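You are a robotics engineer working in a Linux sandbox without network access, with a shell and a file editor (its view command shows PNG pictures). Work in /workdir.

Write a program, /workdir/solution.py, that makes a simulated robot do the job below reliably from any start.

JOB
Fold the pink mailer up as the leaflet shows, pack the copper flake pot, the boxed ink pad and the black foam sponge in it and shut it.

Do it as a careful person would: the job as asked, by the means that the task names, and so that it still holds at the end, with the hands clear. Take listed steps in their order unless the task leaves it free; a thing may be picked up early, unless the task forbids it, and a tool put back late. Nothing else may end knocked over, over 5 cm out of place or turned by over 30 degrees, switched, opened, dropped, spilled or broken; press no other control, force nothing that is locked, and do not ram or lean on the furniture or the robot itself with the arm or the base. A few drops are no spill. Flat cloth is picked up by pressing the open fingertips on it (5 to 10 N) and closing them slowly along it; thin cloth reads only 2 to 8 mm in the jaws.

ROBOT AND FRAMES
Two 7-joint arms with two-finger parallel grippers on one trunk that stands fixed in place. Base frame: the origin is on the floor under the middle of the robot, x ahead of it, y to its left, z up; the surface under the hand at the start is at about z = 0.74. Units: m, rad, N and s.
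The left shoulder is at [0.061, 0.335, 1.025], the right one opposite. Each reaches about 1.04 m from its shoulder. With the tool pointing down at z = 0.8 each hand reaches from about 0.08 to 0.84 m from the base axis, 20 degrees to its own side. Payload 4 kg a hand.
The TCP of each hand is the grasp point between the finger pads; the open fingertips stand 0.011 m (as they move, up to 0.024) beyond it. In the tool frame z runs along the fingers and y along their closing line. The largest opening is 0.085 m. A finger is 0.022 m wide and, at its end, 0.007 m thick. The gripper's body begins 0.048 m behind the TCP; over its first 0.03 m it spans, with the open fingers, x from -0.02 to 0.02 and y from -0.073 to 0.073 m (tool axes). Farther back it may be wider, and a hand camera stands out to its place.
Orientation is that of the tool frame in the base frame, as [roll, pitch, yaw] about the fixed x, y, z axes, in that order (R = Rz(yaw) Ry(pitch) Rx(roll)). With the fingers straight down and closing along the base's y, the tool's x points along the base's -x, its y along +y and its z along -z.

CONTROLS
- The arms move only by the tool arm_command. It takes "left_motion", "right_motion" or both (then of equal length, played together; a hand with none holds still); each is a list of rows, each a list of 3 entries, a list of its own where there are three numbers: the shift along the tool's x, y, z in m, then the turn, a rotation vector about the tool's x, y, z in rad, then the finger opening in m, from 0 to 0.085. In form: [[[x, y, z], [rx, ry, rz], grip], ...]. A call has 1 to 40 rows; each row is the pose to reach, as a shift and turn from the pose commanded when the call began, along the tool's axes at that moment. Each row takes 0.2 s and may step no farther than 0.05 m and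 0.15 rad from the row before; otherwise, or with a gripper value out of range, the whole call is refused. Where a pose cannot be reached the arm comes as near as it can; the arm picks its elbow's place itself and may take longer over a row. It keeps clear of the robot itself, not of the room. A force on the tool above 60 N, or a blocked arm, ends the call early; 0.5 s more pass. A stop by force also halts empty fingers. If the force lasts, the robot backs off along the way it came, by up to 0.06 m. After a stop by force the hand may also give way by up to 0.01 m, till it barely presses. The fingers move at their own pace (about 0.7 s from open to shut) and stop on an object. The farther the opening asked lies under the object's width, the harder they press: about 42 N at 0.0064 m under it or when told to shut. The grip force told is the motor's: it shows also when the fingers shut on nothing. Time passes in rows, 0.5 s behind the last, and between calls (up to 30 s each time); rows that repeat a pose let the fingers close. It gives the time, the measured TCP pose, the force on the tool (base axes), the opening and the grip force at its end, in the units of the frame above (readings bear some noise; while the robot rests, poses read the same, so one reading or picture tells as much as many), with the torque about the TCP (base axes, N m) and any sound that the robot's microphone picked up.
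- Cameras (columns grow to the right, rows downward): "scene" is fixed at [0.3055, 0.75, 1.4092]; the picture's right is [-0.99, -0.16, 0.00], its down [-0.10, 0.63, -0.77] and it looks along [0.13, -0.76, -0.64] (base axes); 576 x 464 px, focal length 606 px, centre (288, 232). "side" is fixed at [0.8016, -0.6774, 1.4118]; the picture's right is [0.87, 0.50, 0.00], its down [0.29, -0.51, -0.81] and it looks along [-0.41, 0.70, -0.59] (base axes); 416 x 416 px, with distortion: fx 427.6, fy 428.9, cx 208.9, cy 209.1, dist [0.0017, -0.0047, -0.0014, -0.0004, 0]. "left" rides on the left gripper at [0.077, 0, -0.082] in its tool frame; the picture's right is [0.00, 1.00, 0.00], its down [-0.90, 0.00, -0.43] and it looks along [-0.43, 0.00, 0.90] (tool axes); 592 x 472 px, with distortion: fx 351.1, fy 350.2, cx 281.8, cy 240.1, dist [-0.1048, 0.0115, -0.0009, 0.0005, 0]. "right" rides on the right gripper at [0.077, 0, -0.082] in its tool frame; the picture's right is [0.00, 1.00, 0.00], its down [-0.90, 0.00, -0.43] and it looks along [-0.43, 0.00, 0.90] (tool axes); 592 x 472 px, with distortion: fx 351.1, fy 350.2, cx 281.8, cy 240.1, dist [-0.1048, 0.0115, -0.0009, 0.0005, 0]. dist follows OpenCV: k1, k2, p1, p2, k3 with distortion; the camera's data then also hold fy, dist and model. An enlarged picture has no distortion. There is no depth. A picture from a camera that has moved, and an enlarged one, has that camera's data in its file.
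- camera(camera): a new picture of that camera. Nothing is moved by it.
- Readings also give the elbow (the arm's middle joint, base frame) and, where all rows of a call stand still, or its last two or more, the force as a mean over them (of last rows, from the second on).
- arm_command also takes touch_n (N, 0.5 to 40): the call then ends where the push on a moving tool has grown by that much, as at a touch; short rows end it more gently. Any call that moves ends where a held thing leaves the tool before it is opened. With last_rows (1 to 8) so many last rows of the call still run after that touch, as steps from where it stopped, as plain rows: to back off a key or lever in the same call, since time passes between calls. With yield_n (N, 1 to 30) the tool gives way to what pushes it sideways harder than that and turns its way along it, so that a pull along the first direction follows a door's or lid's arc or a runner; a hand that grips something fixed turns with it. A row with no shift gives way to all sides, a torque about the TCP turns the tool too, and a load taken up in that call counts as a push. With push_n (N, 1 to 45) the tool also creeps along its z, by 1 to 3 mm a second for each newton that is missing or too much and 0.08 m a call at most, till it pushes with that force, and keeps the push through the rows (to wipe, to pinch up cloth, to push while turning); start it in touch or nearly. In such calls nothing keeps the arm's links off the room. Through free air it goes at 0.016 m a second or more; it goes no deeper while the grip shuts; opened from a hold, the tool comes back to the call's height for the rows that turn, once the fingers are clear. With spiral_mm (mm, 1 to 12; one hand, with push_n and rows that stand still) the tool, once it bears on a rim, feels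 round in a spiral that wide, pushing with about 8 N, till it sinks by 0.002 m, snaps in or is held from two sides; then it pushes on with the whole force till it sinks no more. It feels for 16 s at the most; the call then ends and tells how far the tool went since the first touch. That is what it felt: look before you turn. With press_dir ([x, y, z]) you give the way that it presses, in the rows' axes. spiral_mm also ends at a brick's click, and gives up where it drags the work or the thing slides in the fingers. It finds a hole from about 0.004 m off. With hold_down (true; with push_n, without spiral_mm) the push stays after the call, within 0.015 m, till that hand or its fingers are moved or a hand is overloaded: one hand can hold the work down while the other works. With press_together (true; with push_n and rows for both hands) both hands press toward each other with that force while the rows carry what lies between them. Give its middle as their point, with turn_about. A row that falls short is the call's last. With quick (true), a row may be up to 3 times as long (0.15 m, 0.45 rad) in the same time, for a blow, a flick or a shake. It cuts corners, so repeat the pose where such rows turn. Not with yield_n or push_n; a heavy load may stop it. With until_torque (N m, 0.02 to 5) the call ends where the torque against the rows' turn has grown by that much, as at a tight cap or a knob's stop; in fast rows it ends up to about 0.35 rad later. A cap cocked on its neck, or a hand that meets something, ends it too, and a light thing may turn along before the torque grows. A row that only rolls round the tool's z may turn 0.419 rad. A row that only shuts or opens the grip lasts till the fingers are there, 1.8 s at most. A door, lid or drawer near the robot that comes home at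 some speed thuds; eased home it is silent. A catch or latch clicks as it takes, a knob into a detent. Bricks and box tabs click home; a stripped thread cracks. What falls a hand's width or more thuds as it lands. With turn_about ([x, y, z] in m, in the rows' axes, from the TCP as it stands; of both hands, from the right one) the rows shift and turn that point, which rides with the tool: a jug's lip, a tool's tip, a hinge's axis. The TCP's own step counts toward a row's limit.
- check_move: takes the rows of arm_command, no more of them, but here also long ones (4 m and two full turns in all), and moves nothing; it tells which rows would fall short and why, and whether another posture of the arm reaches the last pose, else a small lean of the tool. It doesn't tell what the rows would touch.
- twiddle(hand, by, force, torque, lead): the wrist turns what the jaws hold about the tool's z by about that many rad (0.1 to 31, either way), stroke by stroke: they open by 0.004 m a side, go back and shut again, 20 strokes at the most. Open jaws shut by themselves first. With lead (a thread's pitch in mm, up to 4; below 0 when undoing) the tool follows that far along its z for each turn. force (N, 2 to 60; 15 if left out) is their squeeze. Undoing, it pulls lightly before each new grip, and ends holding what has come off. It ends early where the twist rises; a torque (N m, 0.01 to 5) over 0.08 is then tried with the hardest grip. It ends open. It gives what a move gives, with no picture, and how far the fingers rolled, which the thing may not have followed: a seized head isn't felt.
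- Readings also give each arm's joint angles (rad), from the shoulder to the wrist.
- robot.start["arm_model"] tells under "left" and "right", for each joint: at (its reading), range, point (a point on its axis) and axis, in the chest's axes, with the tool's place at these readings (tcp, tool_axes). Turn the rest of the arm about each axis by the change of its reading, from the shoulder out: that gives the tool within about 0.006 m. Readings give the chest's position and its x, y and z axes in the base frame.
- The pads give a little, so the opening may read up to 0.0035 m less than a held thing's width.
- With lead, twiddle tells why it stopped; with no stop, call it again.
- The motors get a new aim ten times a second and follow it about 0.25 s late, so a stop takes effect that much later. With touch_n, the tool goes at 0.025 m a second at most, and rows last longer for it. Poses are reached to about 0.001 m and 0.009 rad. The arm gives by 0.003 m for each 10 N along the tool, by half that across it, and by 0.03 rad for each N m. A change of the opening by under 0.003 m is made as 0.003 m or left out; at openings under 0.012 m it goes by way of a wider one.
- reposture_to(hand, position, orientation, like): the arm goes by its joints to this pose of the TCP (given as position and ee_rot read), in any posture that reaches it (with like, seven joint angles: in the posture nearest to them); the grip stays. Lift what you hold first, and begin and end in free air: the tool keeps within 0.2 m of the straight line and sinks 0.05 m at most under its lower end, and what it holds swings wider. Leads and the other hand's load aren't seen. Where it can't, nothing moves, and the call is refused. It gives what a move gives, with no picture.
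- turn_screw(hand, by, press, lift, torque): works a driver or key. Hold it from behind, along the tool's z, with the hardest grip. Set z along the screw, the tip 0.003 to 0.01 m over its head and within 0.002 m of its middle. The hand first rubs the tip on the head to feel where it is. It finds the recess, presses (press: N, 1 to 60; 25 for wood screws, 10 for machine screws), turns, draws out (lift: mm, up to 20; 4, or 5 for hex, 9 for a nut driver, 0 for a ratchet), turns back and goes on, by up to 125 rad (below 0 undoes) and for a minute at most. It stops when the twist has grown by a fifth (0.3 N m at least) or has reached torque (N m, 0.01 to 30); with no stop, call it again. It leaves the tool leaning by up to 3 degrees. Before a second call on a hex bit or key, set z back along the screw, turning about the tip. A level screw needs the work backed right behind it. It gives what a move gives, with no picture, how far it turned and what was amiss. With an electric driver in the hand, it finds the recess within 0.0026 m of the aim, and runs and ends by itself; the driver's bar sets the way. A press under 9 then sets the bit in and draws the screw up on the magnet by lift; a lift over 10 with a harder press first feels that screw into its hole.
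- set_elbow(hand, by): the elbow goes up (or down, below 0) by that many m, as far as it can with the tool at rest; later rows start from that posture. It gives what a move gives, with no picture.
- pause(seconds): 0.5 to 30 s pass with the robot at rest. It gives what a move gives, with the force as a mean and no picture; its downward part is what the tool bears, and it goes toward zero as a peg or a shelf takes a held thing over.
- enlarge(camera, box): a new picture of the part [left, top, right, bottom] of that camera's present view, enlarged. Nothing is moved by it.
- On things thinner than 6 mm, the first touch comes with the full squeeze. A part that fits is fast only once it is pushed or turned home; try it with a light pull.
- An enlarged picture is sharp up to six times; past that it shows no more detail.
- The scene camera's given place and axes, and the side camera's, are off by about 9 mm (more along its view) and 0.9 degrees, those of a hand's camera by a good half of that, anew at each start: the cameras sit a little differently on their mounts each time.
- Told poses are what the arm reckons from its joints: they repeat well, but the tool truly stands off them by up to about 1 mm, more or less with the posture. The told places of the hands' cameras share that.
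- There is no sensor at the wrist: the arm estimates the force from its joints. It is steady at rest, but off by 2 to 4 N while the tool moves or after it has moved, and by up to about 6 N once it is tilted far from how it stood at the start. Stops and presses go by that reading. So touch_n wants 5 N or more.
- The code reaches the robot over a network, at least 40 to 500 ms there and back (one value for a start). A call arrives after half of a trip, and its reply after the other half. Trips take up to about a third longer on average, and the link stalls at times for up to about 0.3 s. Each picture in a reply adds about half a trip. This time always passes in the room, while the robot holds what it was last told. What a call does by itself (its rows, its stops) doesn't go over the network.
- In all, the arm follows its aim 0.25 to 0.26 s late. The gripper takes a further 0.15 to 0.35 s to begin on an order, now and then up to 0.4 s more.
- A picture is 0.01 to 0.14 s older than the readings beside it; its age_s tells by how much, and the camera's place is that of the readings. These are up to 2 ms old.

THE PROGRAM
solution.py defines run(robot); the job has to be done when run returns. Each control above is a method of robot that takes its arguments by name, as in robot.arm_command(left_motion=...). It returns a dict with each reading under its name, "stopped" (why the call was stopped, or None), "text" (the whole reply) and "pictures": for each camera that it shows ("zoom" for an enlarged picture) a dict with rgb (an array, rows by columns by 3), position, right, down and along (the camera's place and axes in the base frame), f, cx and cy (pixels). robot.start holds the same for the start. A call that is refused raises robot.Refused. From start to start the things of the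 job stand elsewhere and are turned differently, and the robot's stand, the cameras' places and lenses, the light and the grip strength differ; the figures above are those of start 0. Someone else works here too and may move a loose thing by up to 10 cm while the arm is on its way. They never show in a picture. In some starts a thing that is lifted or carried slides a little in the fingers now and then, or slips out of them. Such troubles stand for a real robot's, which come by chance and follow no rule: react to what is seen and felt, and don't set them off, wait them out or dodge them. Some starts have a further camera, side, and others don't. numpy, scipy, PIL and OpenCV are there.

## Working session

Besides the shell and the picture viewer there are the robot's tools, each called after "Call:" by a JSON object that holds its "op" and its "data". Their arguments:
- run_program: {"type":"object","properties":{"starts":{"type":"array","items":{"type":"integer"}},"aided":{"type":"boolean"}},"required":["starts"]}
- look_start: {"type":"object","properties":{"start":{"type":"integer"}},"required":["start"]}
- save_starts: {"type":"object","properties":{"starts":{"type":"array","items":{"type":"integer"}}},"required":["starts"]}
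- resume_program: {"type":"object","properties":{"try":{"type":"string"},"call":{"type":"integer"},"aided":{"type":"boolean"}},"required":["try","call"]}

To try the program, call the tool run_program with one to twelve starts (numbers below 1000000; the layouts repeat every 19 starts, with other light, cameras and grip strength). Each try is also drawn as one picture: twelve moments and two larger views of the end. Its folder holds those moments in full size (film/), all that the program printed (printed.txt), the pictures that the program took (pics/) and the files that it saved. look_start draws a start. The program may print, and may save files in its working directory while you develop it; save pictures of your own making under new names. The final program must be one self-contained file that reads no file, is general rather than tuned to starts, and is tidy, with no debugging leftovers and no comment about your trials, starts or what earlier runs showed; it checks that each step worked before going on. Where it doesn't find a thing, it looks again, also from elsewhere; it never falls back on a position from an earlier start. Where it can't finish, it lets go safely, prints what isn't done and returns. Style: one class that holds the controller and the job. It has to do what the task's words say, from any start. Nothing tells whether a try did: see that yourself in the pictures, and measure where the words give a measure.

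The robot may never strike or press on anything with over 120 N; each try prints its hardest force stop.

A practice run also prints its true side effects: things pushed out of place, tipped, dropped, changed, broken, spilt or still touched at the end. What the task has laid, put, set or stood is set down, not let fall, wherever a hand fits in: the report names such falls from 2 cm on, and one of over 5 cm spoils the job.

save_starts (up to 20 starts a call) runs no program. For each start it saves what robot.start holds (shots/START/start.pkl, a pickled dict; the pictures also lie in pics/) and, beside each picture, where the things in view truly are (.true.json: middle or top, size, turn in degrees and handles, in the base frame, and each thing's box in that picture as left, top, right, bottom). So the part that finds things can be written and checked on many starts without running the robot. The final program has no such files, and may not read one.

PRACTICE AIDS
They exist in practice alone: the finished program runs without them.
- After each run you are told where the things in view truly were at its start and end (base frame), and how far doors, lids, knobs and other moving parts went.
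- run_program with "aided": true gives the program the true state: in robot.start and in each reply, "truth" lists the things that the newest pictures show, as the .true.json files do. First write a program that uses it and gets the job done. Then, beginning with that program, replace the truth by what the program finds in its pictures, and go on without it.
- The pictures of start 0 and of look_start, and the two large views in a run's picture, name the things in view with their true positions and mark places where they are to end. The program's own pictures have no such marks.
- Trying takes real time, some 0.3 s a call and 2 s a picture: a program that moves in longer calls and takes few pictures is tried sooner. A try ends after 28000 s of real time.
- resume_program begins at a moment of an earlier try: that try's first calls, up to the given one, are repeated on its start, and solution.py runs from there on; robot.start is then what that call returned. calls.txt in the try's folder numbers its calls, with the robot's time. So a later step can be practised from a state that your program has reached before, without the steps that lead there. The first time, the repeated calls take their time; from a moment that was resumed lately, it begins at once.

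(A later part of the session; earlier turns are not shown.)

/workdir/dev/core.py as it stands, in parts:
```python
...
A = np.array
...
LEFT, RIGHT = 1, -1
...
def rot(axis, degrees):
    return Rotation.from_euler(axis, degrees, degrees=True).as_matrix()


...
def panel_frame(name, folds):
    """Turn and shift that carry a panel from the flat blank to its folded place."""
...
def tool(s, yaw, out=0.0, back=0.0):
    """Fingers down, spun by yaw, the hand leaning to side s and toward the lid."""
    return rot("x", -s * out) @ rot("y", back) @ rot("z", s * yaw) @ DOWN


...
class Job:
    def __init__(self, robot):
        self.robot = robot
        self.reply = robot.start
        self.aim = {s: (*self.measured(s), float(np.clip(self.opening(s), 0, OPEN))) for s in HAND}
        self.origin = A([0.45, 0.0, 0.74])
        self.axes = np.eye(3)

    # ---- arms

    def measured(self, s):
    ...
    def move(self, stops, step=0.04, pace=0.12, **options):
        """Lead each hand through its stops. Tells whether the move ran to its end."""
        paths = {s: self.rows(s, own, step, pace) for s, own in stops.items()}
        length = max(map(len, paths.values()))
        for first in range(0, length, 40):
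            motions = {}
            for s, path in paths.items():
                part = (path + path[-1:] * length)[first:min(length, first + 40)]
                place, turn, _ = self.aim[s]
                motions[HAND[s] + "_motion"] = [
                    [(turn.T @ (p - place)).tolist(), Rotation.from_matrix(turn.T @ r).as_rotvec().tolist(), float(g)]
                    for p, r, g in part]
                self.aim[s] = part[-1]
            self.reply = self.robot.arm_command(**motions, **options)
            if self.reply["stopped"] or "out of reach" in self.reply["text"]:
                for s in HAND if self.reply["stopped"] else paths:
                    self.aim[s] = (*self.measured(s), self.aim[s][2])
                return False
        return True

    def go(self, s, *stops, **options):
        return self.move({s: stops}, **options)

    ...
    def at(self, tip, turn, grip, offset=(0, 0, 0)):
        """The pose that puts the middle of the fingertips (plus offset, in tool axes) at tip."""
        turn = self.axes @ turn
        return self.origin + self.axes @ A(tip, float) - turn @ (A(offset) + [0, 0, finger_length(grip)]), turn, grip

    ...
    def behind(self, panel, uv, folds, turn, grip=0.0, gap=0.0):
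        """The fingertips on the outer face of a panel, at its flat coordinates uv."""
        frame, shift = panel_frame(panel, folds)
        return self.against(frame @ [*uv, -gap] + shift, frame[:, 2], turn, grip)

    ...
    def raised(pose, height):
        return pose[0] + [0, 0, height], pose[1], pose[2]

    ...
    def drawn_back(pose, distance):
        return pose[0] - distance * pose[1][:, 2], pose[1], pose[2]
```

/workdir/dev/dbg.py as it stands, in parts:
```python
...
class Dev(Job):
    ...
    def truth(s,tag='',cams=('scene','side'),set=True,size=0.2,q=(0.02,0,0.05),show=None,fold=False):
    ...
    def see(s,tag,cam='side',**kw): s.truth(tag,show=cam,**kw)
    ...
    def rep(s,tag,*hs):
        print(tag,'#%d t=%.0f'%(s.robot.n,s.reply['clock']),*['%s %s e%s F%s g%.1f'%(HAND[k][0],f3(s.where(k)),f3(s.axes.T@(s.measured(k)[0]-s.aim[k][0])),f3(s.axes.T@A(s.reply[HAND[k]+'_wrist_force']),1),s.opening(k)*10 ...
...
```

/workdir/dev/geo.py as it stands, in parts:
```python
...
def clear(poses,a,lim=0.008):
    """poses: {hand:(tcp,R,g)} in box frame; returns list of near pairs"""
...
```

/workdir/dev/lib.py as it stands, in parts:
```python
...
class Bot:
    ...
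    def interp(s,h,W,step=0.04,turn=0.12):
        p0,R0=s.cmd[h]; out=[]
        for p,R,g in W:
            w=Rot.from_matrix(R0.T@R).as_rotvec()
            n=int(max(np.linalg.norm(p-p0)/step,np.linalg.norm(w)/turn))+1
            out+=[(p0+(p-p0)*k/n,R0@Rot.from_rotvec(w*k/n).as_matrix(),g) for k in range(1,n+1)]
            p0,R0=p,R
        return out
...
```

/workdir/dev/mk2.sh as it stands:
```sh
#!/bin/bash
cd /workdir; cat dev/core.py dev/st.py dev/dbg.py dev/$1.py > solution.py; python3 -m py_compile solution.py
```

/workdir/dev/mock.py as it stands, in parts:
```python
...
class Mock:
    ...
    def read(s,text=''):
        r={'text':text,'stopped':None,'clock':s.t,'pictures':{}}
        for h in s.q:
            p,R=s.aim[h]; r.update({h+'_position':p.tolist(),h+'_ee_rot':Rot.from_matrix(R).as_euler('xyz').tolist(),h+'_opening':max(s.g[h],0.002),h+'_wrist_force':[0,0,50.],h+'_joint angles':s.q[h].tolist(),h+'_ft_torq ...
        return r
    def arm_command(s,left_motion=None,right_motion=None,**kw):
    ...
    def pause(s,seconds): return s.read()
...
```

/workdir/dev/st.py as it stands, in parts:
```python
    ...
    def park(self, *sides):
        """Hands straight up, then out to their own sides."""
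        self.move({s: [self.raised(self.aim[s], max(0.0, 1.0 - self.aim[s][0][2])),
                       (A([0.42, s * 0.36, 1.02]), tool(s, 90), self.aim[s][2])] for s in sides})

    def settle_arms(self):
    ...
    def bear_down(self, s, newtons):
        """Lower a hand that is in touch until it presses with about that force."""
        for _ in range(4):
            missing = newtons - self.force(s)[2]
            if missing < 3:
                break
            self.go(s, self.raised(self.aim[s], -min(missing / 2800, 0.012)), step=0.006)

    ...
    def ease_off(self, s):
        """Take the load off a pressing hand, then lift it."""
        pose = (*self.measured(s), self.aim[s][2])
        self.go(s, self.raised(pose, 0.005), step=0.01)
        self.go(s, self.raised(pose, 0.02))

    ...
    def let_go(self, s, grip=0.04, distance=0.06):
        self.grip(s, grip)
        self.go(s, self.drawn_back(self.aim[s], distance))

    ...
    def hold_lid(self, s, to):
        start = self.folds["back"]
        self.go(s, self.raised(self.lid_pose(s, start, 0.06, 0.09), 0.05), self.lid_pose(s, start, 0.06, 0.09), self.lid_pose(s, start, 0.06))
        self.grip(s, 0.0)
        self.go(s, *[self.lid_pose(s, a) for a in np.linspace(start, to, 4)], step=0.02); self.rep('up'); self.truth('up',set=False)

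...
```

```bash
cd /workdir
python3 - <<'EOF'
s=open('dev/core.py').read()
s=s.replace("""            self.reply = self.robot.arm_command(**motions, **options)
""","""            self.reply = self.robot.arm_command(**motions, **options)
            self.clicks += sum(line.count("click") for line in self.reply["text"].splitlines() if line.startswith("heard"))
""").replace("""        self.axes = np.eye(3)

    # ---- arms""","""        self.axes = np.eye(3)
        self.clicks = 0

    # ---- arms""")
open('dev/core.py','w').write(s)
s=open('dev/st.py').read()
s+='''
    def seat_tabs(self, s):
        """Rock the pinching hand: outward lifts the tabs over the base, back again draws them down into the slots."""
        def pose(lean, grip=0.0):
            return *self.at([-0.012, s * 0.0902, 0.03], tool(s, 0, out=lean), 0.0)[:2], grip
        for _ in range(4):
            self.go(s, pose(6), pace=0.04); self.rep('ride',s)
            self.go(s, pose(10, 0.022))
            self.grip(s, 0.0)
            self.go(s, pose(0), pace=0.04); self.rep('seat',s); self.truth('seat',set=False)
            if self.clicks >= 2:
                return True
        return False

    def fold_tuck(self, s):
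        def pose(fold):
            return self.behind("tuck", (0.272, s * 0.03), {"back": 87, "lid": 3.5, "tuck": fold}, tool(s, 90, out=15))
        self.go(s, self.raised(pose(-25), 0.06), pose(-25))
        self.go(s, *map(pose, np.linspace(-25, 118, 10)), step=0.02); self.rep('tuck',s); self.truth('tuck',set=False)
        self.go(s, pose(90), pose(60), self.raised(pose(45), 0.04), step=0.02)

    def fold_wing(self, s, folds):
        """One finger leads the wing round while the other backs the lid, until the two are pinched flat."""
        lid, corner = panel_frame("lid", folds)
        turn = lid @ rot("y", 90) @ tool(s, 90, out=75)

        def pose(fold):
            a = np.radians(fold)
            inward, aside = 0.04 * np.sin(a) - 0.004 * np.cos(a), 0.04 * np.cos(a) + 0.003 * np.sin(a)
            grip = max(inward, 0.0) + 0.001
            return self.at(lid @ [0.183, s * (0.082 + aside), min(inward, 0) + grip / 2 - 0.001] + corner, turn, grip if grip > 0.012 else 0.0)

        self.go(s, self.raised(self.drawn_back(pose(-30), 0.05), 0.12), self.drawn_back(pose(-30), 0.05), pose(-30))
        self.go(s, *map(pose, np.linspace(-30, 100, 14)), step=0.02); self.rep('w100'); self.truth('w100',set=False)
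        self.go(s, *map(pose, np.linspace(105, 175, 15)), step=0.02); self.grip(s, 0.0); self.rep('w175'); self.truth('w175',set=False)
        self.go(s, *map(pose, np.linspace(165, 80, 8)), self.drawn_back(pose(80), 0.04), step=0.02)

    def steady_box(self, s):
        """Two fingertips press on the outer edge of a side wall's top, clear of the lid's way."""
        pose = self.at([-0.02, s * 0.099, 0.0655], tool(s, 270, out=15), 0.05)
        self.go(s, self.raised(pose, 0.1), self.raised(pose, 0.008))
        self.go(s, self.raised(pose, -0.003), step=0.005)
        self.bear_down(s, 18)

    def over_corner(self, s, lid, tuck, on_tuck, on_lid):
        """One fingertip on the tuck flap and the other on the lid, at these distances from their crease."""
        folds = {"back": 89, "lid": lid, "tuck": tuck}
        front, back = (frame @ [0.2295 + distance, s * 0.03, 0] + shift
                       for (frame, shift), distance in ((panel_frame("tuck", folds), on_tuck), (panel_frame("lid", folds), -on_lid)))
        span = back - front
        lean, grip = min(np.degrees(np.arctan2(-span[2], span[0])), 25), np.linalg.norm(span)
        return self.at(front + rot("y", lean) @ [grip / 2, 0, 0], tool(s, 90, back=lean), grip)

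    def shut_lid(self, s):
        stages = A([(-12, 50, 0.018, 0.02), (0, 59, 0.018, 0.02), (15, 62, 0.02, 0.02), (30, 70, 0.025, 0.025), (42, 90, 0.03, 0.032),
                    (52, 107, 0.032, 0.038), (60, 110, 0.032, 0.04), (68, 107, 0.027, 0.04), (75, 102, 0.018, 0.04)])
        poses = [self.over_corner(s, *stage) for stage in stages]
        self.go(s, self.raised(poses[0], 0.06), poses[0])
        for k in (2,4,6,8):
            self.go(s, *poses[k-1:k+1], step=0.008, pace=0.06); self.rep('lid'); self.see('lid%d'%stages[k][0],set=False,size=0.15,q=(0,0,0.08))
        def press(lid):
            frame, shift = panel_frame("lid", {"back": 89, "lid": lid})
            return self.at(frame @ [0.195, s * 0.03, 0] + shift - [0.032, 0, 0], tool(s, 90), 0.06)
        self.go(s, press(76), press(85), press(93), step=0.006); self.rep('home'); self.see('home',set=False,size=0.15)
        self.go(s, self.raised(press(90), 0.05), step=0.01)
'''
open('dev/st.py','w').write(s)
EOF
cat > dev/x1.py <<'EOF'
def exp(b):
    b.folds={'front':87,'back':87}; b.origin=A([0.487,0.001,0.74]); s=RIGHT
    b.aim[RIGHT]=(*b.aim[RIGHT][:2],0.0)
    b.park(LEFT); b.let_go(RIGHT,distance=0.09); b.park(RIGHT); b.truth('free',fold=True); b.hold_lid(LEFT,87)
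    p=b.at([-0.012,s*0.0902,0.03],tool(s,0),0.0)
    b.go(s,(*b.raised(p,0.12)[:2],0.04),(*p[:2],0.04)); b.grip(s,0.0); b.seat_tabs(s); b.let_go(s); b.park(s); b.truth('locked')
    b.fold_tuck(s); b.park(s); b.truth('tuck'); b.fold_wing(s,{'back':87,'lid':3.5}); b.park(s); b.let_go(LEFT,distance=0.09); b.park(LEFT); b.see('free',fold=True)
    b.steady_box(RIGHT); b.rep('anchor'); b.fold_wing(LEFT,{'back':87,'lid':0}); b.park(LEFT); b.see('wings',set=False)
    b.shut_lid(LEFT); b.see('off',set=False); b.ease_off(RIGHT); b.park(LEFT,RIGHT); b.robot.pause(seconds=5); b.see('end',size=0.13); b.see('end',cam='scene',size=0.13)
EOF
dev/mk2.sh x1; cat > tmp/m4.py <<'EOF'
import sys; sys.path[:0]=['/workdir/dev']; from mock import *
j,m,sol=job(0.487); j.folds={'front':85,'back':87}
m.verbose=None; j.settle_arms(); j.hold_lid(1,87); m.verbose=True; s=-1
def show(n0,h,ang,step=4):
    L=[x for x in m.log if x[0]>n0 and x[1]==h]
    for x in L[::step]: print('   ',x[0],(x[2]-j.origin).round(3),round(x[4],3),geo.clear({h:(x[2]-j.origin,x[3],x[4])},ang,0.004))
j.fold_tuck(s); j.park(s); j.fold_wing(s,{'back':87,'lid':3.5}); j.park(s); j.park(1); j.steady_box(-1); j.fold_wing(1,{'back':87}); j.park(1); j.shut_lid(1)
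box={'F':87,'B':89,'Lo':90,'Lt':81,'Li':99,'Ro':90,'Rt':81,'Ri':99,'Lfe':90,'Rfe':90,'Lbe':90,'Rbe':90,'Lw':92,'Rw':92}
an=j.aim[-1]; an=(an[0]-j.origin,an[1],an[2]); j.origin=np.zeros(3)
for st in [(0, 59, 0.018, 0.02),(30, 70, 0.025, 0.025), (52, 107, 0.032, 0.038), (68, 107, 0.027, 0.04), (75, 102, 0.018, 0.04)]:
    print(st,geo.clear({'left':j.over_corner(1,*st),'right':an},dict(box,lid=st[0],tuck=st[1]),0.005))
EOF
python3 tmp/m4.py | cut -c1-230; tail -1 runs/045_start8/calls.txt
```

```text
6 fold_tuck r [18 37 -9 69 -9 68 68] near:J6 40 |J6|min 68
7 fold_tuck r [ 19  33 -10  88 -10  53  68] near:J6 49 |J6|min 53
8 fold_tuck r [ 19  30 -10  76  -9  69  66] near:J6 48 |J6|min 56
9 park r [ -5   9  -1 101   0  69  95] near:J4 44 |J6|min 68
10 fold_wing r [-27  65 -27  89 -55  65 143] near:J7 32 |J6|min 65
11 fold_wing r [-36  70 -45  99 -45  47 140] near:J7 32 |J6|min 47
12 fold_wing r [-36  77 -56  96 -32  38 127] near:J7 36 |J6|min 38
13 fold_wing r [-37  78 -58  96 -29  37 125] near:J2 48 |J6|min 37
14 fold_wing r [-48  77 -59  97 -20  46 120] near:J4 46 |J6|min 37
15 park r [-46  15 -51 100  12  71  82] near:J4 45 |J6|min 47
16 park l [-21  10 -19 101   4  70  91] near:J7 39 |J6|min 55
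17 steady_box r [  10   35  -14  107  -11   35 -102] near:J4 38 |J6|min 35
18 steady_box r [  10   36  -13  107  -11   33 -102] near:J4 38 |J6|min 33
19 fold_wing l [-33  70 -39  87 -43  59 131] near:J6 44 |J6|min 59
20 fold_wing l [-38  73 -51  97 -36  45 129] near:J7 44 |J6|min 45
21 fold_wing l [-36  78 -58  94 -29  39 121] near:J7 47 |J6|min 39
22 fold_wing l [-36  79 -59  94 -27  39 119] near:J2 47 |J6|min 39
23 fold_wing l [-47  77 -59  95 -20  48 116] near:J2 47 |J6|min 38
24 park l [-46  15 -51 100  12  71  82] near:J4 45 |J6|min 49
25 shut_lid l [ 27  79 -33   2  23 117  63] near:J4 0 |J6|min 75 SHORT 0.208
26 shut_lid l [ 17  61 -34  39  14 105  51] near:J4 0 |J6|min 105 SHORT 0.095
27 shut_lid l [ 17  43 -31  80  18  67  41] near:J6 14 |J6|min 67
28 shut_lid l [ 31  33 -19 105  36  38  17] near:J4 40 |J6|min 38
29 shut_lid l [ 28  36 -21 103  32  40  21] near:J4 38 |J6|min 35
30 shut_lid l [ 21  42 -27  96  24  48  31] near:J4 45 |J6|min 44
31 shut_lid l [ 20  37 -30  93  21  56  33] near:J4 49 |J6|min 49
(0, 59, 0.018, 0.02) l:fing+-tuck -1 r:fing+-Rfe 2 r:fing+-Ro -1 r:fing+-Rt -1 r:fing+-Ri 0 r:fing--Ro -1 r:fing--Rt -1 r:fing--Ri 0 | hands 103
(30, 70, 0.025, 0.025) l:fing+-tuck 0 l:fing--lid 1 r:fing+-Rfe 2 r:fing+-Ro -1 r:fing+-Rt -1 r:fing+-Ri 0 r:fing--Ro -1 r:fing--Rt -1 r:fing--Ri 0 | hands 56
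(52, 107, 0.032, 0.038) l:fing+-tuck -0 l:fing--lid -0 r:fing+-Rfe 2 r:fing+-Ro -1 r:fing+-Rt -1 r:fing+-Ri 0 r:fing--Ro -1 r:fing--Rt -1 r:fing--Ri 0 | hands 25
(68, 107, 0.027, 0.04) l:fing+-tuck 0 l:fing--lid 0 r:fing+-Rfe 2 r:fing+-Ro -1 r:fing+-Rt -1 r:fing+-Ri 0 r:fing--Ro -1 r:fing--Rt -1 r:fing--Ri 0 | hands 19
(75, 102, 0.018, 0.04) l:fing+-tuck -0 l:fing--lid -0 r:fing+-Rfe 2 r:fing+-Ro -1 r:fing+-Rt -1 r:fing+-Ri 0 r:fing--Ro -1 r:fing--Rt -1 r:fing--Ri 0 | hands 16
223 390.5 s camera
```

```bash
cd /workdir && python3 - <<'EOF'
s=open('dev/st.py').read()
s=s.replace("span[0])), 25), np.linalg.norm(span)","span[0])), np.interp(lid, [5, 35], [0, 20])), np.linalg.norm(span)")
s=s.replace("tool(s, 90, back=lean), grip)","tool(s, 270, back=lean), grip)").replace("- [0.032, 0, 0], tool(s, 90), 0.06)","- [0.032, 0, 0], tool(s, 270), 0.06)")
s=s.replace("self.go(s, self.raised(poses[0], 0.06), poses[0])","self.go(s, self.raised(poses[0], 0.04), poses[0])")
open('dev/st.py','w').write(s)
EOF
dev/mk2.sh x1; python3 tmp/m4.py | tail -12 | sed 's/r:fing[^|]*//' | cut -c1-130
```

```text
25 shut_lid l [  28   44   -5   59    3   77 -122] near:J6 33 |J6|min 71
26 shut_lid l [  30   42   -3   66   -2   78 -121] near:J6 39 |J6|min 74
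27 shut_lid l [  34   39    0   81   -4   65 -122] near:J6 32 |J6|min 65
28 shut_lid l [  54   32   16  105    4   32 -135] near:J4 40 |J6|min 32
29 shut_lid l [  53   34   16  104   -3   35 -128] near:J4 37 |J6|min 29
30 shut_lid l [  47   39   13   97  -11   46 -118] near:J4 44 |J6|min 40
31 shut_lid l [  49   34   17   94  -11   54 -118] near:J4 48 |J6|min 47
(0, 59, 0.018, 0.02) l:fing--tuck -1 | hands 101
(30, 70, 0.025, 0.025) l:fing--tuck 0 | hands 79
(52, 107, 0.032, 0.038) l:fing+-lid -0 l:fing--tuck -0 | hands 59
(68, 107, 0.027, 0.04) l:fing+-lid 0 l:fing--tuck 0 | hands 55
(75, 102, 0.018, 0.04) l:fing+-lid -0 l:fing--tuck -0 | hands 53
```

Call:
{"op": "resume_program", "data": {"try": "045_start8", "call": 223, "aided": true}}

```text
start 8: the program ran to its end; ended at 584 s after 104 calls; force stops 0; side effects: none; picture: runs/046_start8/film.png
truly, at the start (base frame, m): pink mailer middle [0.376, 0.015, 0.741], turned -89.0 degrees; copper flake pot middle [0.301, 0.36, 0.756], turned 168.0 degrees; pink mailer inside top [0.38, 0.015, 0.743], turned -89.0 degrees; boxed ink pad middle [0.312, -0.302, 0.751], turned -135.0 degrees; black foam sponge middle [0.442, -0.252, 0.749]; pink mailer right inner wall middle [0.381, -0.179, 0.741], turned to 0.0 degrees (shut 90.0, open 0.0); pink mailer right back ear middle [0.466, -0.098, 0.741], turned to 0.0 degrees (shut 90.0, open 0.0); pink mailer right wall top middle [0.38, -0.145, 0.741], turned to 0.0 degrees (shut 90.0, open 0.0); pink mailer right lid wing middle [0.554, -0.086, 0.741], turned to 0.0 degrees (shut 90.0, open 0.0); pink mailer right outer wall middle [0.379, -0.11, 0.741], turned to -0.0 degrees (shut 90.0, open 0.0); pink mailer left back ear middle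 [0.46, 0.132, 0.741], turned to 0.0 degrees (shut 90.0, open 0.0); pink mailer left wall top middle [0.372, 0.175, 0.741], turned to 0.0 degrees (shut 90.0, open 0.0); pink mailer left outer wall middle [0.373, 0.14, 0.741], turned to -0.0 degrees (shut 90.0, open 0.0); pink mailer left inner wall middle [0.371, 0.209, 0.741], turned to 0.0 degrees (shut 90.0, open 0.0); pink mailer right front ear middle [0.292, -0.102, 0.741], turned to -0.0 degrees (shut 90.0, open 0.0); pink mailer left lid wing middle [0.548, 0.125, 0.741], turned to 0.0 degrees (shut 90.0, open 0.0)
truly, at the end (base frame, m): pink mailer middle [0.487, 0.003, 0.741], turned -88.0 degrees; copper flake pot middle [0.301, 0.36, 0.756], turned 168.0 degrees; pink mailer inside top [0.491, 0.003, 0.743], turned -88.0 degrees; boxed ink pad middle [0.312, -0.302, 0.751], turned -135.0 degrees; black foam sponge middle [0.436, -0.255, 0.749]; pink mailer left wall top middle [0.484, 0.093, 0.805], turned to 80.8 degrees (shut 90.0, open 0.0); pink mailer right wall top middle [0.49, -0.087, 0.805], turned to 79.0 degrees (shut 90.0, open 0.0); pink mailer left front ear middle [0.452, 0.092, 0.772], turned to 89.5 degrees (shut 90.0, open 0.0); pink mailer left outer wall middle [0.484, 0.097, 0.773], turned to 89.6 degrees (shut 90.0, open 0.0); pink mailer left inner wall middle [0.484, 0.089, 0.775], turned to 98.5 degrees (shut 90.0, open 0.0); pink mailer right outer wall middle [0.49, -0.09, 0.773], turned to 89.7 degrees (shut 90.0, open 0.0); pink mailer left lid wing middle [0.485, 0.082, 0.78], turned to 98.7 degrees (shut 90.0, open 0.0); pink mailer right inner wall middle [0.49, -0.083, 0.775], turned to 100.3 degrees (shut 90.0, open 0.0); pink mailer right lid wing middle [0.49, -0.075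, 0.78], turned to 98.8 degrees (shut 90.0, open 0.0); pink mailer right back ear middle [0.521, -0.086, 0.771], turned to 89.5 degrees (shut 90.0, open 0.0); pink mailer lid middle [0.487, 0.003, 0.803], turned to 90.5 degrees (shut 90.0, open 0.0)
truly, parts that move: pink mailer right inner wall turns from 90 (shut) to 0 (open) degrees: 0 at the start, 0 to 112 on the way, 100.3 at the end; pink mailer right back ear turns from 90 (shut) to 0 (open) degrees: 0 at the start, 0 to 90 on the way, 89.5 at the end; pink mailer right wall top turns from 90 (shut) to 0 (open) degrees: 0 at the start, 0 to 80.1 on the way, 79 at the end; pink mailer right lid wing turns from 90 (shut) to 0 (open) degrees: 0 at the start, -0.6 to 172 on the way, 98.8 at the end; pink mailer right outer wall turns from 90 (shut) to 0 (open) degrees: -0 at the start, -0 to 90.4 on the way, 89.7 at the end; pink mailer left back ear turns from 90 (shut) to 0 (open) degrees: 0 at the start, 0 to 90 on the way, 89.5 at the end; pink mailer left wall top turns from 90 (shut) to 0 (open) degrees: 0 at the start, 0 to 82.2 on the way, 80.8 at the end; pink mailer left outer wall turns from 90 (shut) to 0 (open) degrees: -0 at the start, -0 to 90.4 on the way, 89.6 at the end
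 Lt=81 Rfe=90 Ri=100 Ro=90 Rt=79 Rw=99 ([0.491, 0.001, 0.741], 0.0, 0)
anchor #64 t=512 l [-72.0 359.8 257.2] e[-1.0 0.8 -0.4] F[1.1 -0.2 1.2] g40.1 r [-18.7 -98.3 63.9] e[1.3 0.6 7.1] F[-4.5 -0.4 16.0] g51.1
w100 #66 t=520 l [44.9 79.6 129.1] e[-0.2 1.6 0.3] F[1.6 3.4 2.0] g40.3 r [-18.5 -100.2 64.0] e[1.6 -1.3 7.2] F[-4.1 -3.4 16.6] g50.9
  #68 w100 Lbe=90 Li=98 Lt=81 Lw=99 Rbe=90 Rfe=90 Ri=100 Ro=90 Rt=79 Rw=99 lid=4 ([0.49, 0.002, 0.745], 1.0, 2)
w175 #70 t=527 l [60.5 44.1 128.3] e[-0.7 1.7 0.2] F[-1.3 2.0 3.6] g8.4 r [-18.0 -98.6 64.2] e[2.0 0.3 7.4] F[-3.1 -0.9 16.3] g50.9
  #72 w175 Lbe=90 Lt=81 Lw=172 Rbe=90 Rfe=90 Ri=100 Ro=90 Rt=79 Rw=99 lid=-3 tuck=65 ([0.492, 0.002, 0.743], 0.0, 1)
  #76 wings B=89 F=90 Lw=99 Rbe=90 Rfe=90 Ri=100 Ro=90 Rt=79 Rw=99 lid=-1 tuck=65 ([0.491, 0.002, 0.741], 0.0, 0)
lid #78 t=546 l [30.4 31.2 176.5] e[0.5 1.2 1.1] F[1.3 0.6 1.9] g35.5 r [-18.0 -98.1 64.2] e[2.0 0.7 7.4] F[-3.1 -0.1 15.1] g50.9
  #80 lid15 B=91 F=90 Lw=99 Rbe=90 Rfe=90 Ri=100 Ro=90 Rt=79 Rw=99 lid=9 tuck=69 ([0.491, 0.002, 0.741], 1.0, 0)
lid #81 t=550 l [-15.2 30.4 127.8] e[-0.3 0.5 1.0] F[0.4 -0.2 3.7] g46.3 r [-17.9 -98.1 64.2] e[2.1 0.7 7.4] F[-3.1 -0.2 16.0] g50.9
  #83 lid42 F=90 Lt=81 Lw=99 Rbe=90 Rfe=90 Ri=100 Ro=90 Rt=79 Rw=99 lid=37 tuck=91 ([0.491, 0.002, 0.741], 1.0, 0)
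lid #84 t=554 l [-23.0 30.5 97.3] e[-0.5 0.6 1.1] F[-0.3 -0.8 4.0] g43.9 r [-17.8 -98.2 64.0] e[2.2 0.6 7.2] F[-3.1 0.3 15.9] g50.9
  #86 lid60 F=90 Lt=81 Lw=99 Rbe=90 Rfe=90 Ri=100 Ro=90 Rt=79 Rw=99 lid=55 tuck=111 ([0.492, 0.002, 0.741], 1.0, 0)
   >> 87 stopped in row 4 (left hand): the held thing left the tool; the commanded pose is now the measured one
lid #87 t=557 l [-30.0 30.1 84.6] e[0.0 0.0 0.0] F[0.6 -1.0 2.4] g42.5 r [-18.0 -98.5 64.5] e[0.0 0.0 0.0] F[-1.9 -0.4 3.4] g49.9
  #89 lid75 F=90 Lt=81 Lw=99 Rbe=90 Rfe=90 Ri=100 Ro=90 Rt=79 Rw=99 lid=68 tuck=104 ([0.492, 0.002, 0.741], 1.0, 0)
home #90 t=561 l [-48.7 29.8 63.5] e[0.6 -0.2 -0.4] F[0.7 -2.5 3.8] g60.5 r [-17.8 -98.3 64.6] e[0.2 0.2 0.1] F[-1.3 0.9 3.0] g49.9
  #92 home F=89 Lt=81 Lw=99 Rbe=90 Rfe=90 Ri=100 Ro=90 Rt=79 Rw=99 lid=90 tuck=89 ([0.487, 0.003, 0.741], 2.0, 0)
  #95 off F=89 Lt=81 Lw=99 Rbe=90 Rfe=90 Ri=100 Ro=90 Rt=79 Rw=99 lid=90 tuck=89 ([0.487, 0.003, 0.741], 2.0, 0)
  #101 end Lbe=90 Lfe=90 Li=98 Lo=90 Lt=81 Lw=99 Rfe=90 Ri=100 Ro=90 Rt=79 Rw=99 ([0.487, 0.003, 0.741], 2.0, 0)
  #104 end Lbe=90 Lfe=90 Li=98 Lo=90 Lt=81 Lw=99 Rfe=90 Ri=100 Ro=90 Rt=79 Rw=99 ([0.487, 0.003, 0.741], 2.0, 0)
```

View /workdir/runs/046_start8/sheet0.jpg

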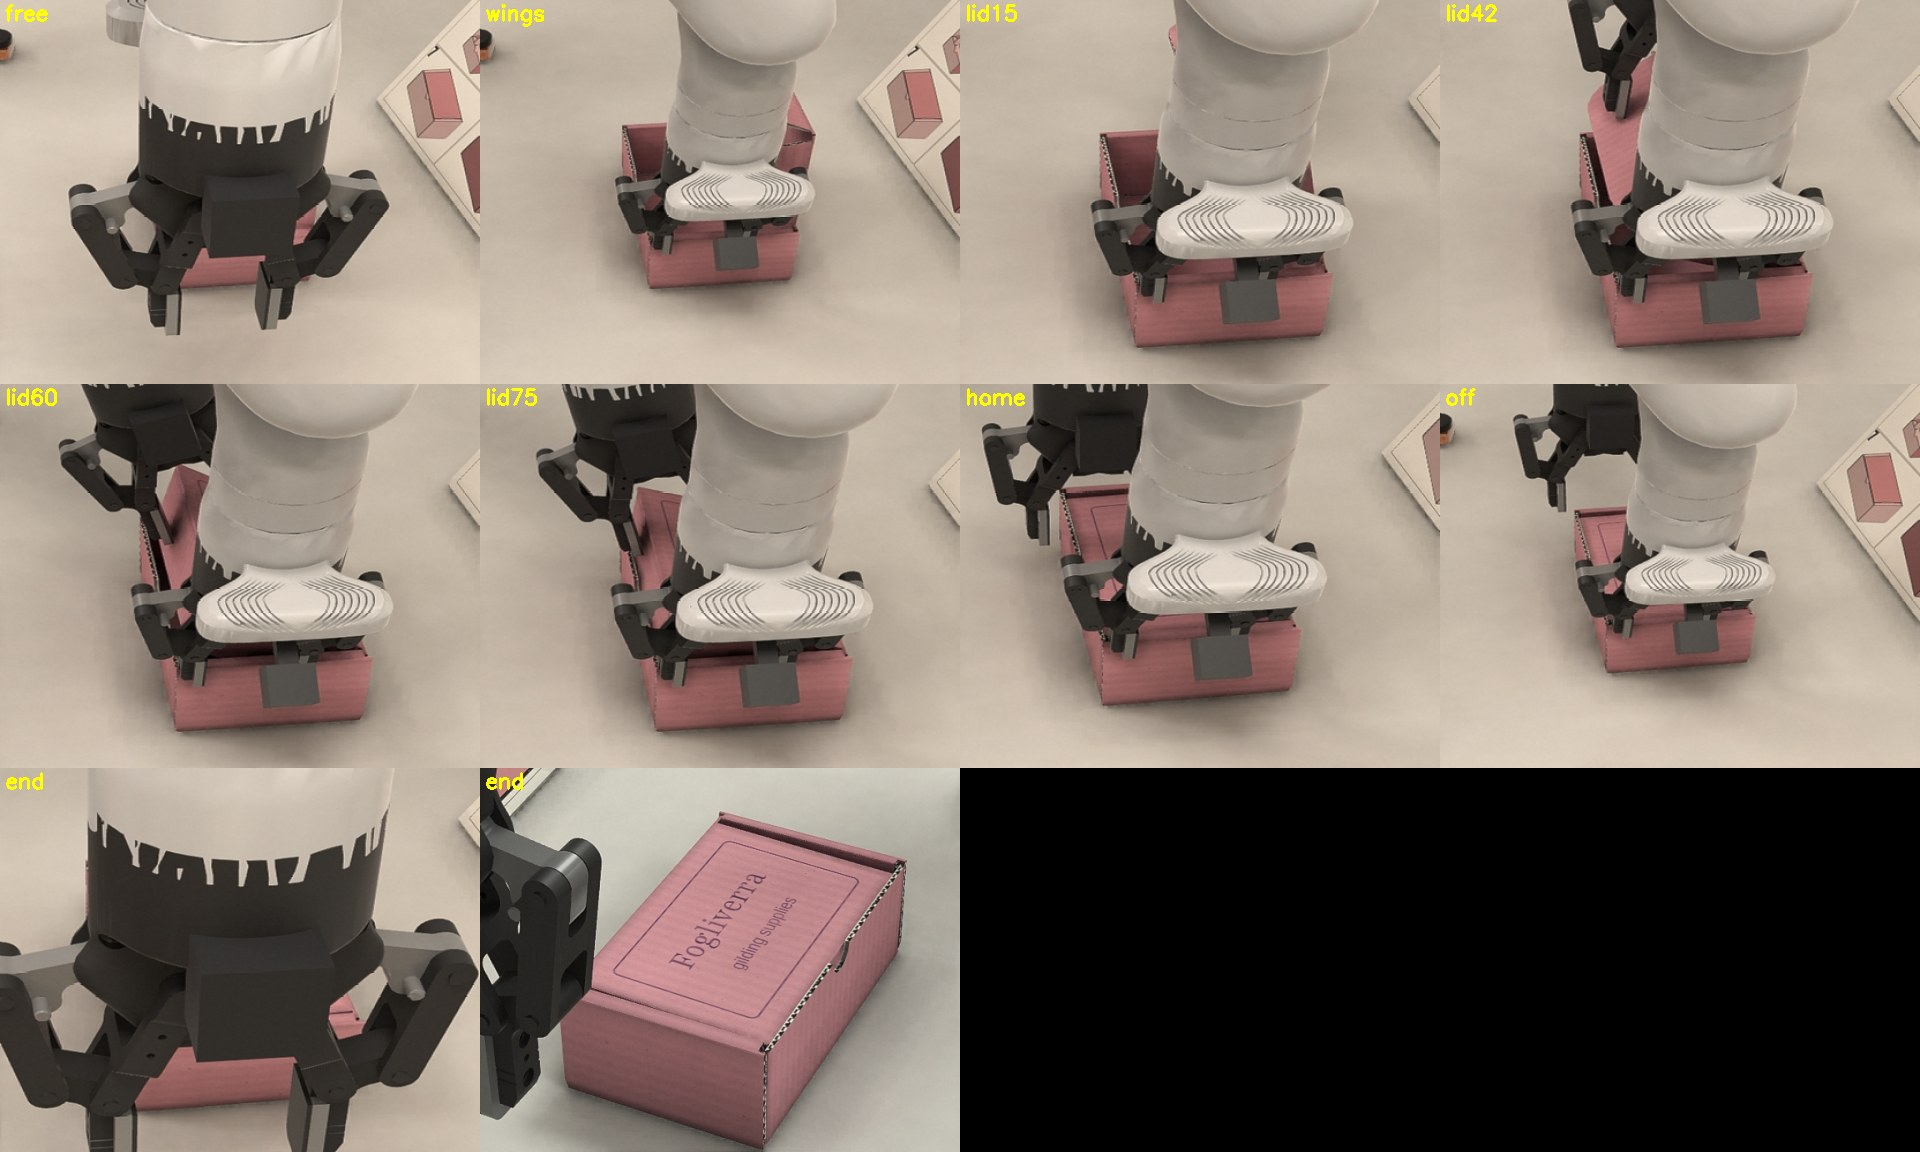

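```bash
cd /workdir && head -24 runs/046_start8/printed.txt | cut -c1-220; cp dev/st.py dev/st_046.py
```

```text
  #6 free B~=88 Lfe=90 Li=98 Lo=90 Lt=81 Rbe=90 Rfe=90 Ri=103 Ro=90 Rt=76 ([0.487, 0.001, 0.741], 0.0, 0)
up #9 t=414 l [59.0 72.7 145.0] e[-0.3 0.7 -0.0] F[1.2 -1.4 3.2] g2.9 r [-66.2 -361.6 257.0] e[0.8 -0.5 -0.6] F[-2.1 1.9 -0.8] g40.1
  #11 up B=88 F=88 Lbe=90 Lfe=90 Li=98 Lo=90 Lt=81 lid=3 ([0.488, 0.001, 0.742], 0.0, 0)
ride #14 t=423 r [-12.0 -91.0 28.4] e[0.1 0.2 -1.6] F[0.1 7.4 0.0] g10.8
seat #17 t=429 r [-11.0 -90.4 29.3] e[1.0 -0.3 -0.7] F[-1.3 2.6 0.7] g9.1
  #19 seat B~=89 F=88 Lt=81 Rbe=90 Rfe=90 Ri=109 Ro=90 Rt=71 lid=2 ([0.489, 0.001, 0.742], 0.0, 0)
ride #20 t=431 r [-11.8 -90.8 29.7] e[0.2 0.3 -0.3] F[-1.2 5.3 1.0] g10.8
seat #23 t=437 r [-11.1 -90.5 28.4] e[0.9 -0.3 -1.6] F[-1.4 2.5 -0.4] g9.6
  #25 seat B~=89 F=88 Lt=81 Rbe=90 Rfe=90 Ri=103 Ro=90 Rt=77 lid=2 ([0.489, 0.001, 0.742], 0.0, 0)
ride #26 t=440 r [-11.8 -90.6 28.7] e[0.3 0.5 -1.3] F[-2.4 5.0 1.4] g10.8
   >> 29 heard: click, click
seat #29 t=445 r [-11.6 -90.5 28.9] e[0.4 -0.3 -1.1] F[-2.3 0.6 0.1] g9.6
  #31 seat B~=89 F=89 Lt=81 Rbe=90 Rfe=90 Ri=100 Ro=90 Rt=80 lid=2 ([0.489, 0.0, 0.742], 0.0, 0)
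  #36 locked B=89 F=89 Lbe=90 Lfe=90 Li=98 Lo=90 Lt=81 lid=1 ([0.49, 0.001, 0.742], 0.0, 0)
tuck #38 t=462 r [19.5 -29.7 162.4] e[0.8 0.3 2.7] F[-0.5 0.2 4.0] g0.0
  #40 tuck B=90 Lbe=90 Lfe=90 Li=98 Lo=90 Lt=81 Lw=3 Rt=79 lid=3 tuck=120 ([0.483, 0.003, 0.745], -2.0, 3)
  #44 tuck B=90 F=89 Lbe=90 Lfe=90 Li=98 Lo=90 Lt=81 tuck=65 ([0.49, 0.002, 0.742], 0.0, 0)
w100 #46 t=478 l [56.6 73.4 145.0] e[0.5 2.4 -0.0] F[-1.1 1.5 3.6] g3.6 r [41.9 -79.5 126.6] e[0.6 -1.4 -1.1] F[2.3 -2.9 0.6] g40.1
  #48 w100 B~=90 Lbe=90 Li=98 Lt=81 Lw=4 Rbe=90 Ri=100 Ro=90 Rt=79 Rw=98 tuck=65 ([0.485, 0.007, 0.742], -3.0, 0)
w175 #50 t=484 l [57.9 73.6 144.9] e[1.6 2.6 -0.1] F[3.9 1.1 3.0] g3.1 r [56.8 -43.5 127.2] e[-0.5 -1.1 -0.7] F[-3.1 -4.1 2.8] g8.4
  #52 w175 B=90 Lbe=90 Lt=81 Rbe=90 Ri=100 Ro=90 Rt=79 Rw=172 tuck=65 ([0.492, 0.003, 0.742], 1.0, 0)
  #60 free B~=91 Lbe=90 Lfe=90 Li=98 Lo=90 Lt=81 Rfe=90 Ri=100 Ro=90 Rt=79 Rw=99 ([0.491, 0.001, 0.741], 0.0, 0)
anchor #64 t=512 l [-72.0 359.8 257.2] e[-1.0 0.8 -0.4] F[1.1 -0.2 1.2] g40.1 r [-18.7 -98.3 63.9] e[1.3 0.6 7.1] F[-4.5 -0.4 16.0] g51.1
w100 #66 t=520 l [44.9 79.6 129.1] e[-0.2 1.6 0.3] F[1.6 3.4 2.0] g40.3 r [-18.5 -100.2 64.0] e[1.6 -1.3 7.2] F[-4.1 -3.4 16.6] g50.9
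```

```bash
cd /workdir
python3 - <<'EOF'
import json,glob,pickle,numpy as np
for n in range(19):
    T={}
    for f in glob.glob(f'shots/{n}/pics/*.true.json'):
        for t in json.load(open(f))['things']: T[t['name']]=t
    S=pickle.load(open(f'shots/{n}/start.pkl','rb'))
    m=T['pink mailer']; s='%2d m(%.3f,%+.3f,%.3f) h%+4.0f '%(n,*m['centre'],(m['yaw']+90+90)%360-90)
    for k,nm in (('copper flake pot','pot'),('boxed ink pad','ink'),('black foam sponge','spg')):
        t=T.get(k); s+='%s(%.2f,%+.2f) '%(nm,*t['centre'][:2]) if t else nm+' ? '
    s+=' L%s R%s %s'%(np.round(S['left_position'],2),np.round(S['right_position'],2),'side' if 'side' in S['pictures'] else '')
    print(s)
print([k for k in T]); print({k:T[k] for k in('copper flake pot','boxed ink pad','black foam sponge')}); print([k for k in S])
EOF
```

```text
 0 m(0.384,-0.021,0.741) h -20 pot(0.35,+0.31) ink(0.29,-0.33) spg(0.46,-0.27)  L[0.45 0.1  1.05] R[ 0.48 -0.36  1.04] side
 1 m(0.463,+0.064,0.741) h  +5 pot(0.45,+0.39) ink(0.40,-0.23) spg(0.53,-0.20)  L[0.49 0.23 0.99] R[ 0.51 -0.2   1.03] side
 2 m(0.550,-0.003,0.741) h -11 pot(0.43,+0.21) ink(0.49,-0.31) spg(0.57,-0.32)  L[0.53 0.1  1.01] R[ 0.47 -0.27  1.05] side
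 3 m(0.559,+0.118,0.741) h +32 pot(0.49,+0.44) ink(0.51,-0.20) spg(0.59,-0.24)  L[0.52 0.35 1.02] R[ 0.5  -0.2   1.05] side
 4 m(0.545,-0.068,0.741) h -15 pot(0.48,+0.29) ink(0.43,-0.32) spg(0.61,-0.35)  L[0.52 0.16 1.03] R[ 0.46 -0.29  1.08] side
 5 m(0.490,+0.059,0.741) h +24 pot(0.41,+0.37) ink(0.41,-0.22) spg(0.55,-0.23)  L[0.56 0.29 0.98] R[ 0.51 -0.19  1.02] side
 6 m(0.542,-0.060,0.741) h +42 pot(0.50,+0.26) ink(0.45,-0.39) spg(0.59,-0.40)  L[0.44 0.13 1.06] R[ 0.46 -0.28  1.05] side
 7 m(0.531,-0.001,0.741) h+201 pot(0.39,+0.27) ink(0.40,-0.31) spg(0.49,-0.27)  L[0.51 0.18 1.02] R[ 0.47 -0.27  1.05] side
 8 m(0.376,+0.015,0.741) h  +1 pot(0.30,+0.36) ink(0.31,-0.30) spg(0.44,-0.25)  L[0.43 0.17 1.08] R[ 0.49 -0.24  1.01] side
 9 m(0.569,-0.043,0.741) h +50 pot(0.43,+0.24) ink(0.47,-0.38) spg(0.58,-0.32)  L[0.45 0.09 1.07] R[ 0.46 -0.3   1.05] side
10 m(0.350,-0.038,0.741) h  +8 pot(0.37,+0.27) ink(0.33,-0.41) spg(0.42,-0.36)  L[0.46 0.04 0.98] R[ 0.51 -0.41  1.07] side
11 m(0.533,+0.044,0.741) h -13 pot(0.46,+0.34) ink(0.47,-0.27) spg(0.56,-0.25)  L[0.43 0.16 1.06] R[ 0.49 -0.23  1.01] side
12 m(0.442,-0.047,0.741) h +32 pot(0.43,+0.24) ink(0.39,-0.33) spg(0.47,-0.37)  L[0.46 0.05 0.98] R[ 0.48 -0.4   1.  ] side
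13 m(0.547,-0.021,0.741) h +27 pot(0.48,+0.29) ink(0.43,-0.34) spg(0.53,-0.30)  L[0.52 0.17 1.  ] R[ 0.53 -0.36  1.  ] side
14 m(0.566,+0.035,0.741) h +61 pot(0.47,+0.33) ink(0.49,-0.27) spg(0.59,-0.34)  L[0.5  0.22 1.01] R[ 0.55 -0.3   0.99] side
15 m(0.426,+0.098,0.741) h -33 pot(0.37,+0.37) ink(0.34,-0.26) spg(0.51,-0.26)  L[0.46 0.29 1.05] R[ 0.44 -0.13  1.08] side
16 m(0.541,+0.041,0.741) h -20 pot(0.52,+0.34) ink(0.44,-0.24) spg(0.61,-0.26)  L[0.49 0.24 1.04] R[ 0.51 -0.19  1.02] side
17 m(0.572,-0.017,0.741) h +59 pot(0.46,+0.26) ink(0.51,-0.28) spg(0.57,-0.27)  L[0.52 0.15 0.99] R[ 0.55 -0.3   0.99] side
18 m(0.542,+0.072,0.741) h +60 pot(0.41,+0.39) ink(0.44,-0.22) spg(0.56,-0.29)  L[0.47 0.27 1.  ] R[ 0.52 -0.16  0.98] side
['pink mailer', 'copper flake pot', 'pink mailer inside', 'boxed ink pad', 'black foam sponge', 'pink mailer left back ear', 'pink mailer left lid wing', 'pink mailer right front ear', 'pink mailer front wall', 'pink mailer left wall top', 'pink mailer left outer wall', 'pink mailer left inner wall', 'pink mailer lid', 'pink mailer back wall', 'pink mailer right outer wall', 'pink mailer tuck flap']
{'copper flake pot': {'name': 'copper flake pot', 'centre': [0.409, 0.39, 0.756], 'size': [0.038, 0.037, 0.032], 'yaw': -69.0, 'tilt': 0, 'foot_top_z': [0.74, 0.772], 'box': [398, 71, 456, 126]}, 'boxed ink pad': {'name': 'boxed ink pad', 'centre': [0.438, -0.222, 0.751], 'size': [0.035, 0.035, 0.022], 'yaw': -151.0, 'tilt': 0, 'foot_top_z': [0.74, 0.762]}, 'black foam sponge': {'name': 'black foam sponge', 'centre': [0.565, -0.289, 0.749], 'corners': [[0.539, -0.298, 0.751], [0.556, -0.315, 0.752], [0.591, -0.28, 0.752], [0.575, -0.263, 0.752]], 'top_z': 0.757}}
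['stopped', 'text', 'clock', 'left_position', 'left_ee_rot', 'left_wrist_force', 'left_ft_torque', 'left_opening', 'left_grip_force', 'left_joint angles', 'left_elbow', 'right_position', 'right_ee_rot', 'right_wrist_force', 'right_ft_torque', 'right_opening', 'right_grip_force', 'right_joint angles', 'right_elbow', 'chest position', 'chest axes', 'pictures', 'arm_model']
```

```bash
cd /workdir && cat > tmp/top.py <<'EOF'
import pickle,numpy as np,cv2
A=np.array
def rect(p,x0=0.1,x1=1.05,y0=-0.6,y1=0.6,k=330):
    X,Y=np.meshgrid(np.arange(x1,x0,-1/k),np.arange(y1,y0,-1/k),indexing='ij'); d=np.stack([X,Y,X*0+0.74],-1)-A(p['position']); z=d@A(p['along'])
    return cv2.remap(np.ascontiguousarray(p['rgb']),(p['cx']+p['f']*(d@A(p['right']))/z).astype('f4'),(p['cy']+p['f']*(d@A(p['down']))/z).astype('f4'),1)
ims=[]
for n in range(19):
    S=pickle.load(open(f'shots/{n}/start.pkl','rb')); im=rect(S['pictures']['scene'])
    for x in (0.2,0.4,0.6,0.8): cv2.line(im,(0,int((1.05-x)*330)),(12,int((1.05-x)*330)),(0,255,0),1); cv2.line(im,(192,int((1.05-x)*330)),(204,int((1.05-x)*330)),(0,255,0),1)
    cv2.putText(im,str(n),(5,20),0,0.7,(255,255,0),2); ims.append(im)
ims.append(ims[0]*0)
cv2.imwrite('tmp/top.jpg',np.vstack([np.hstack(ims[i:i+5]) for i in range(0,20,5)])[...,::-1],[1,85])
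EOF
python3 tmp/top.py
```

```text
(no output)
```

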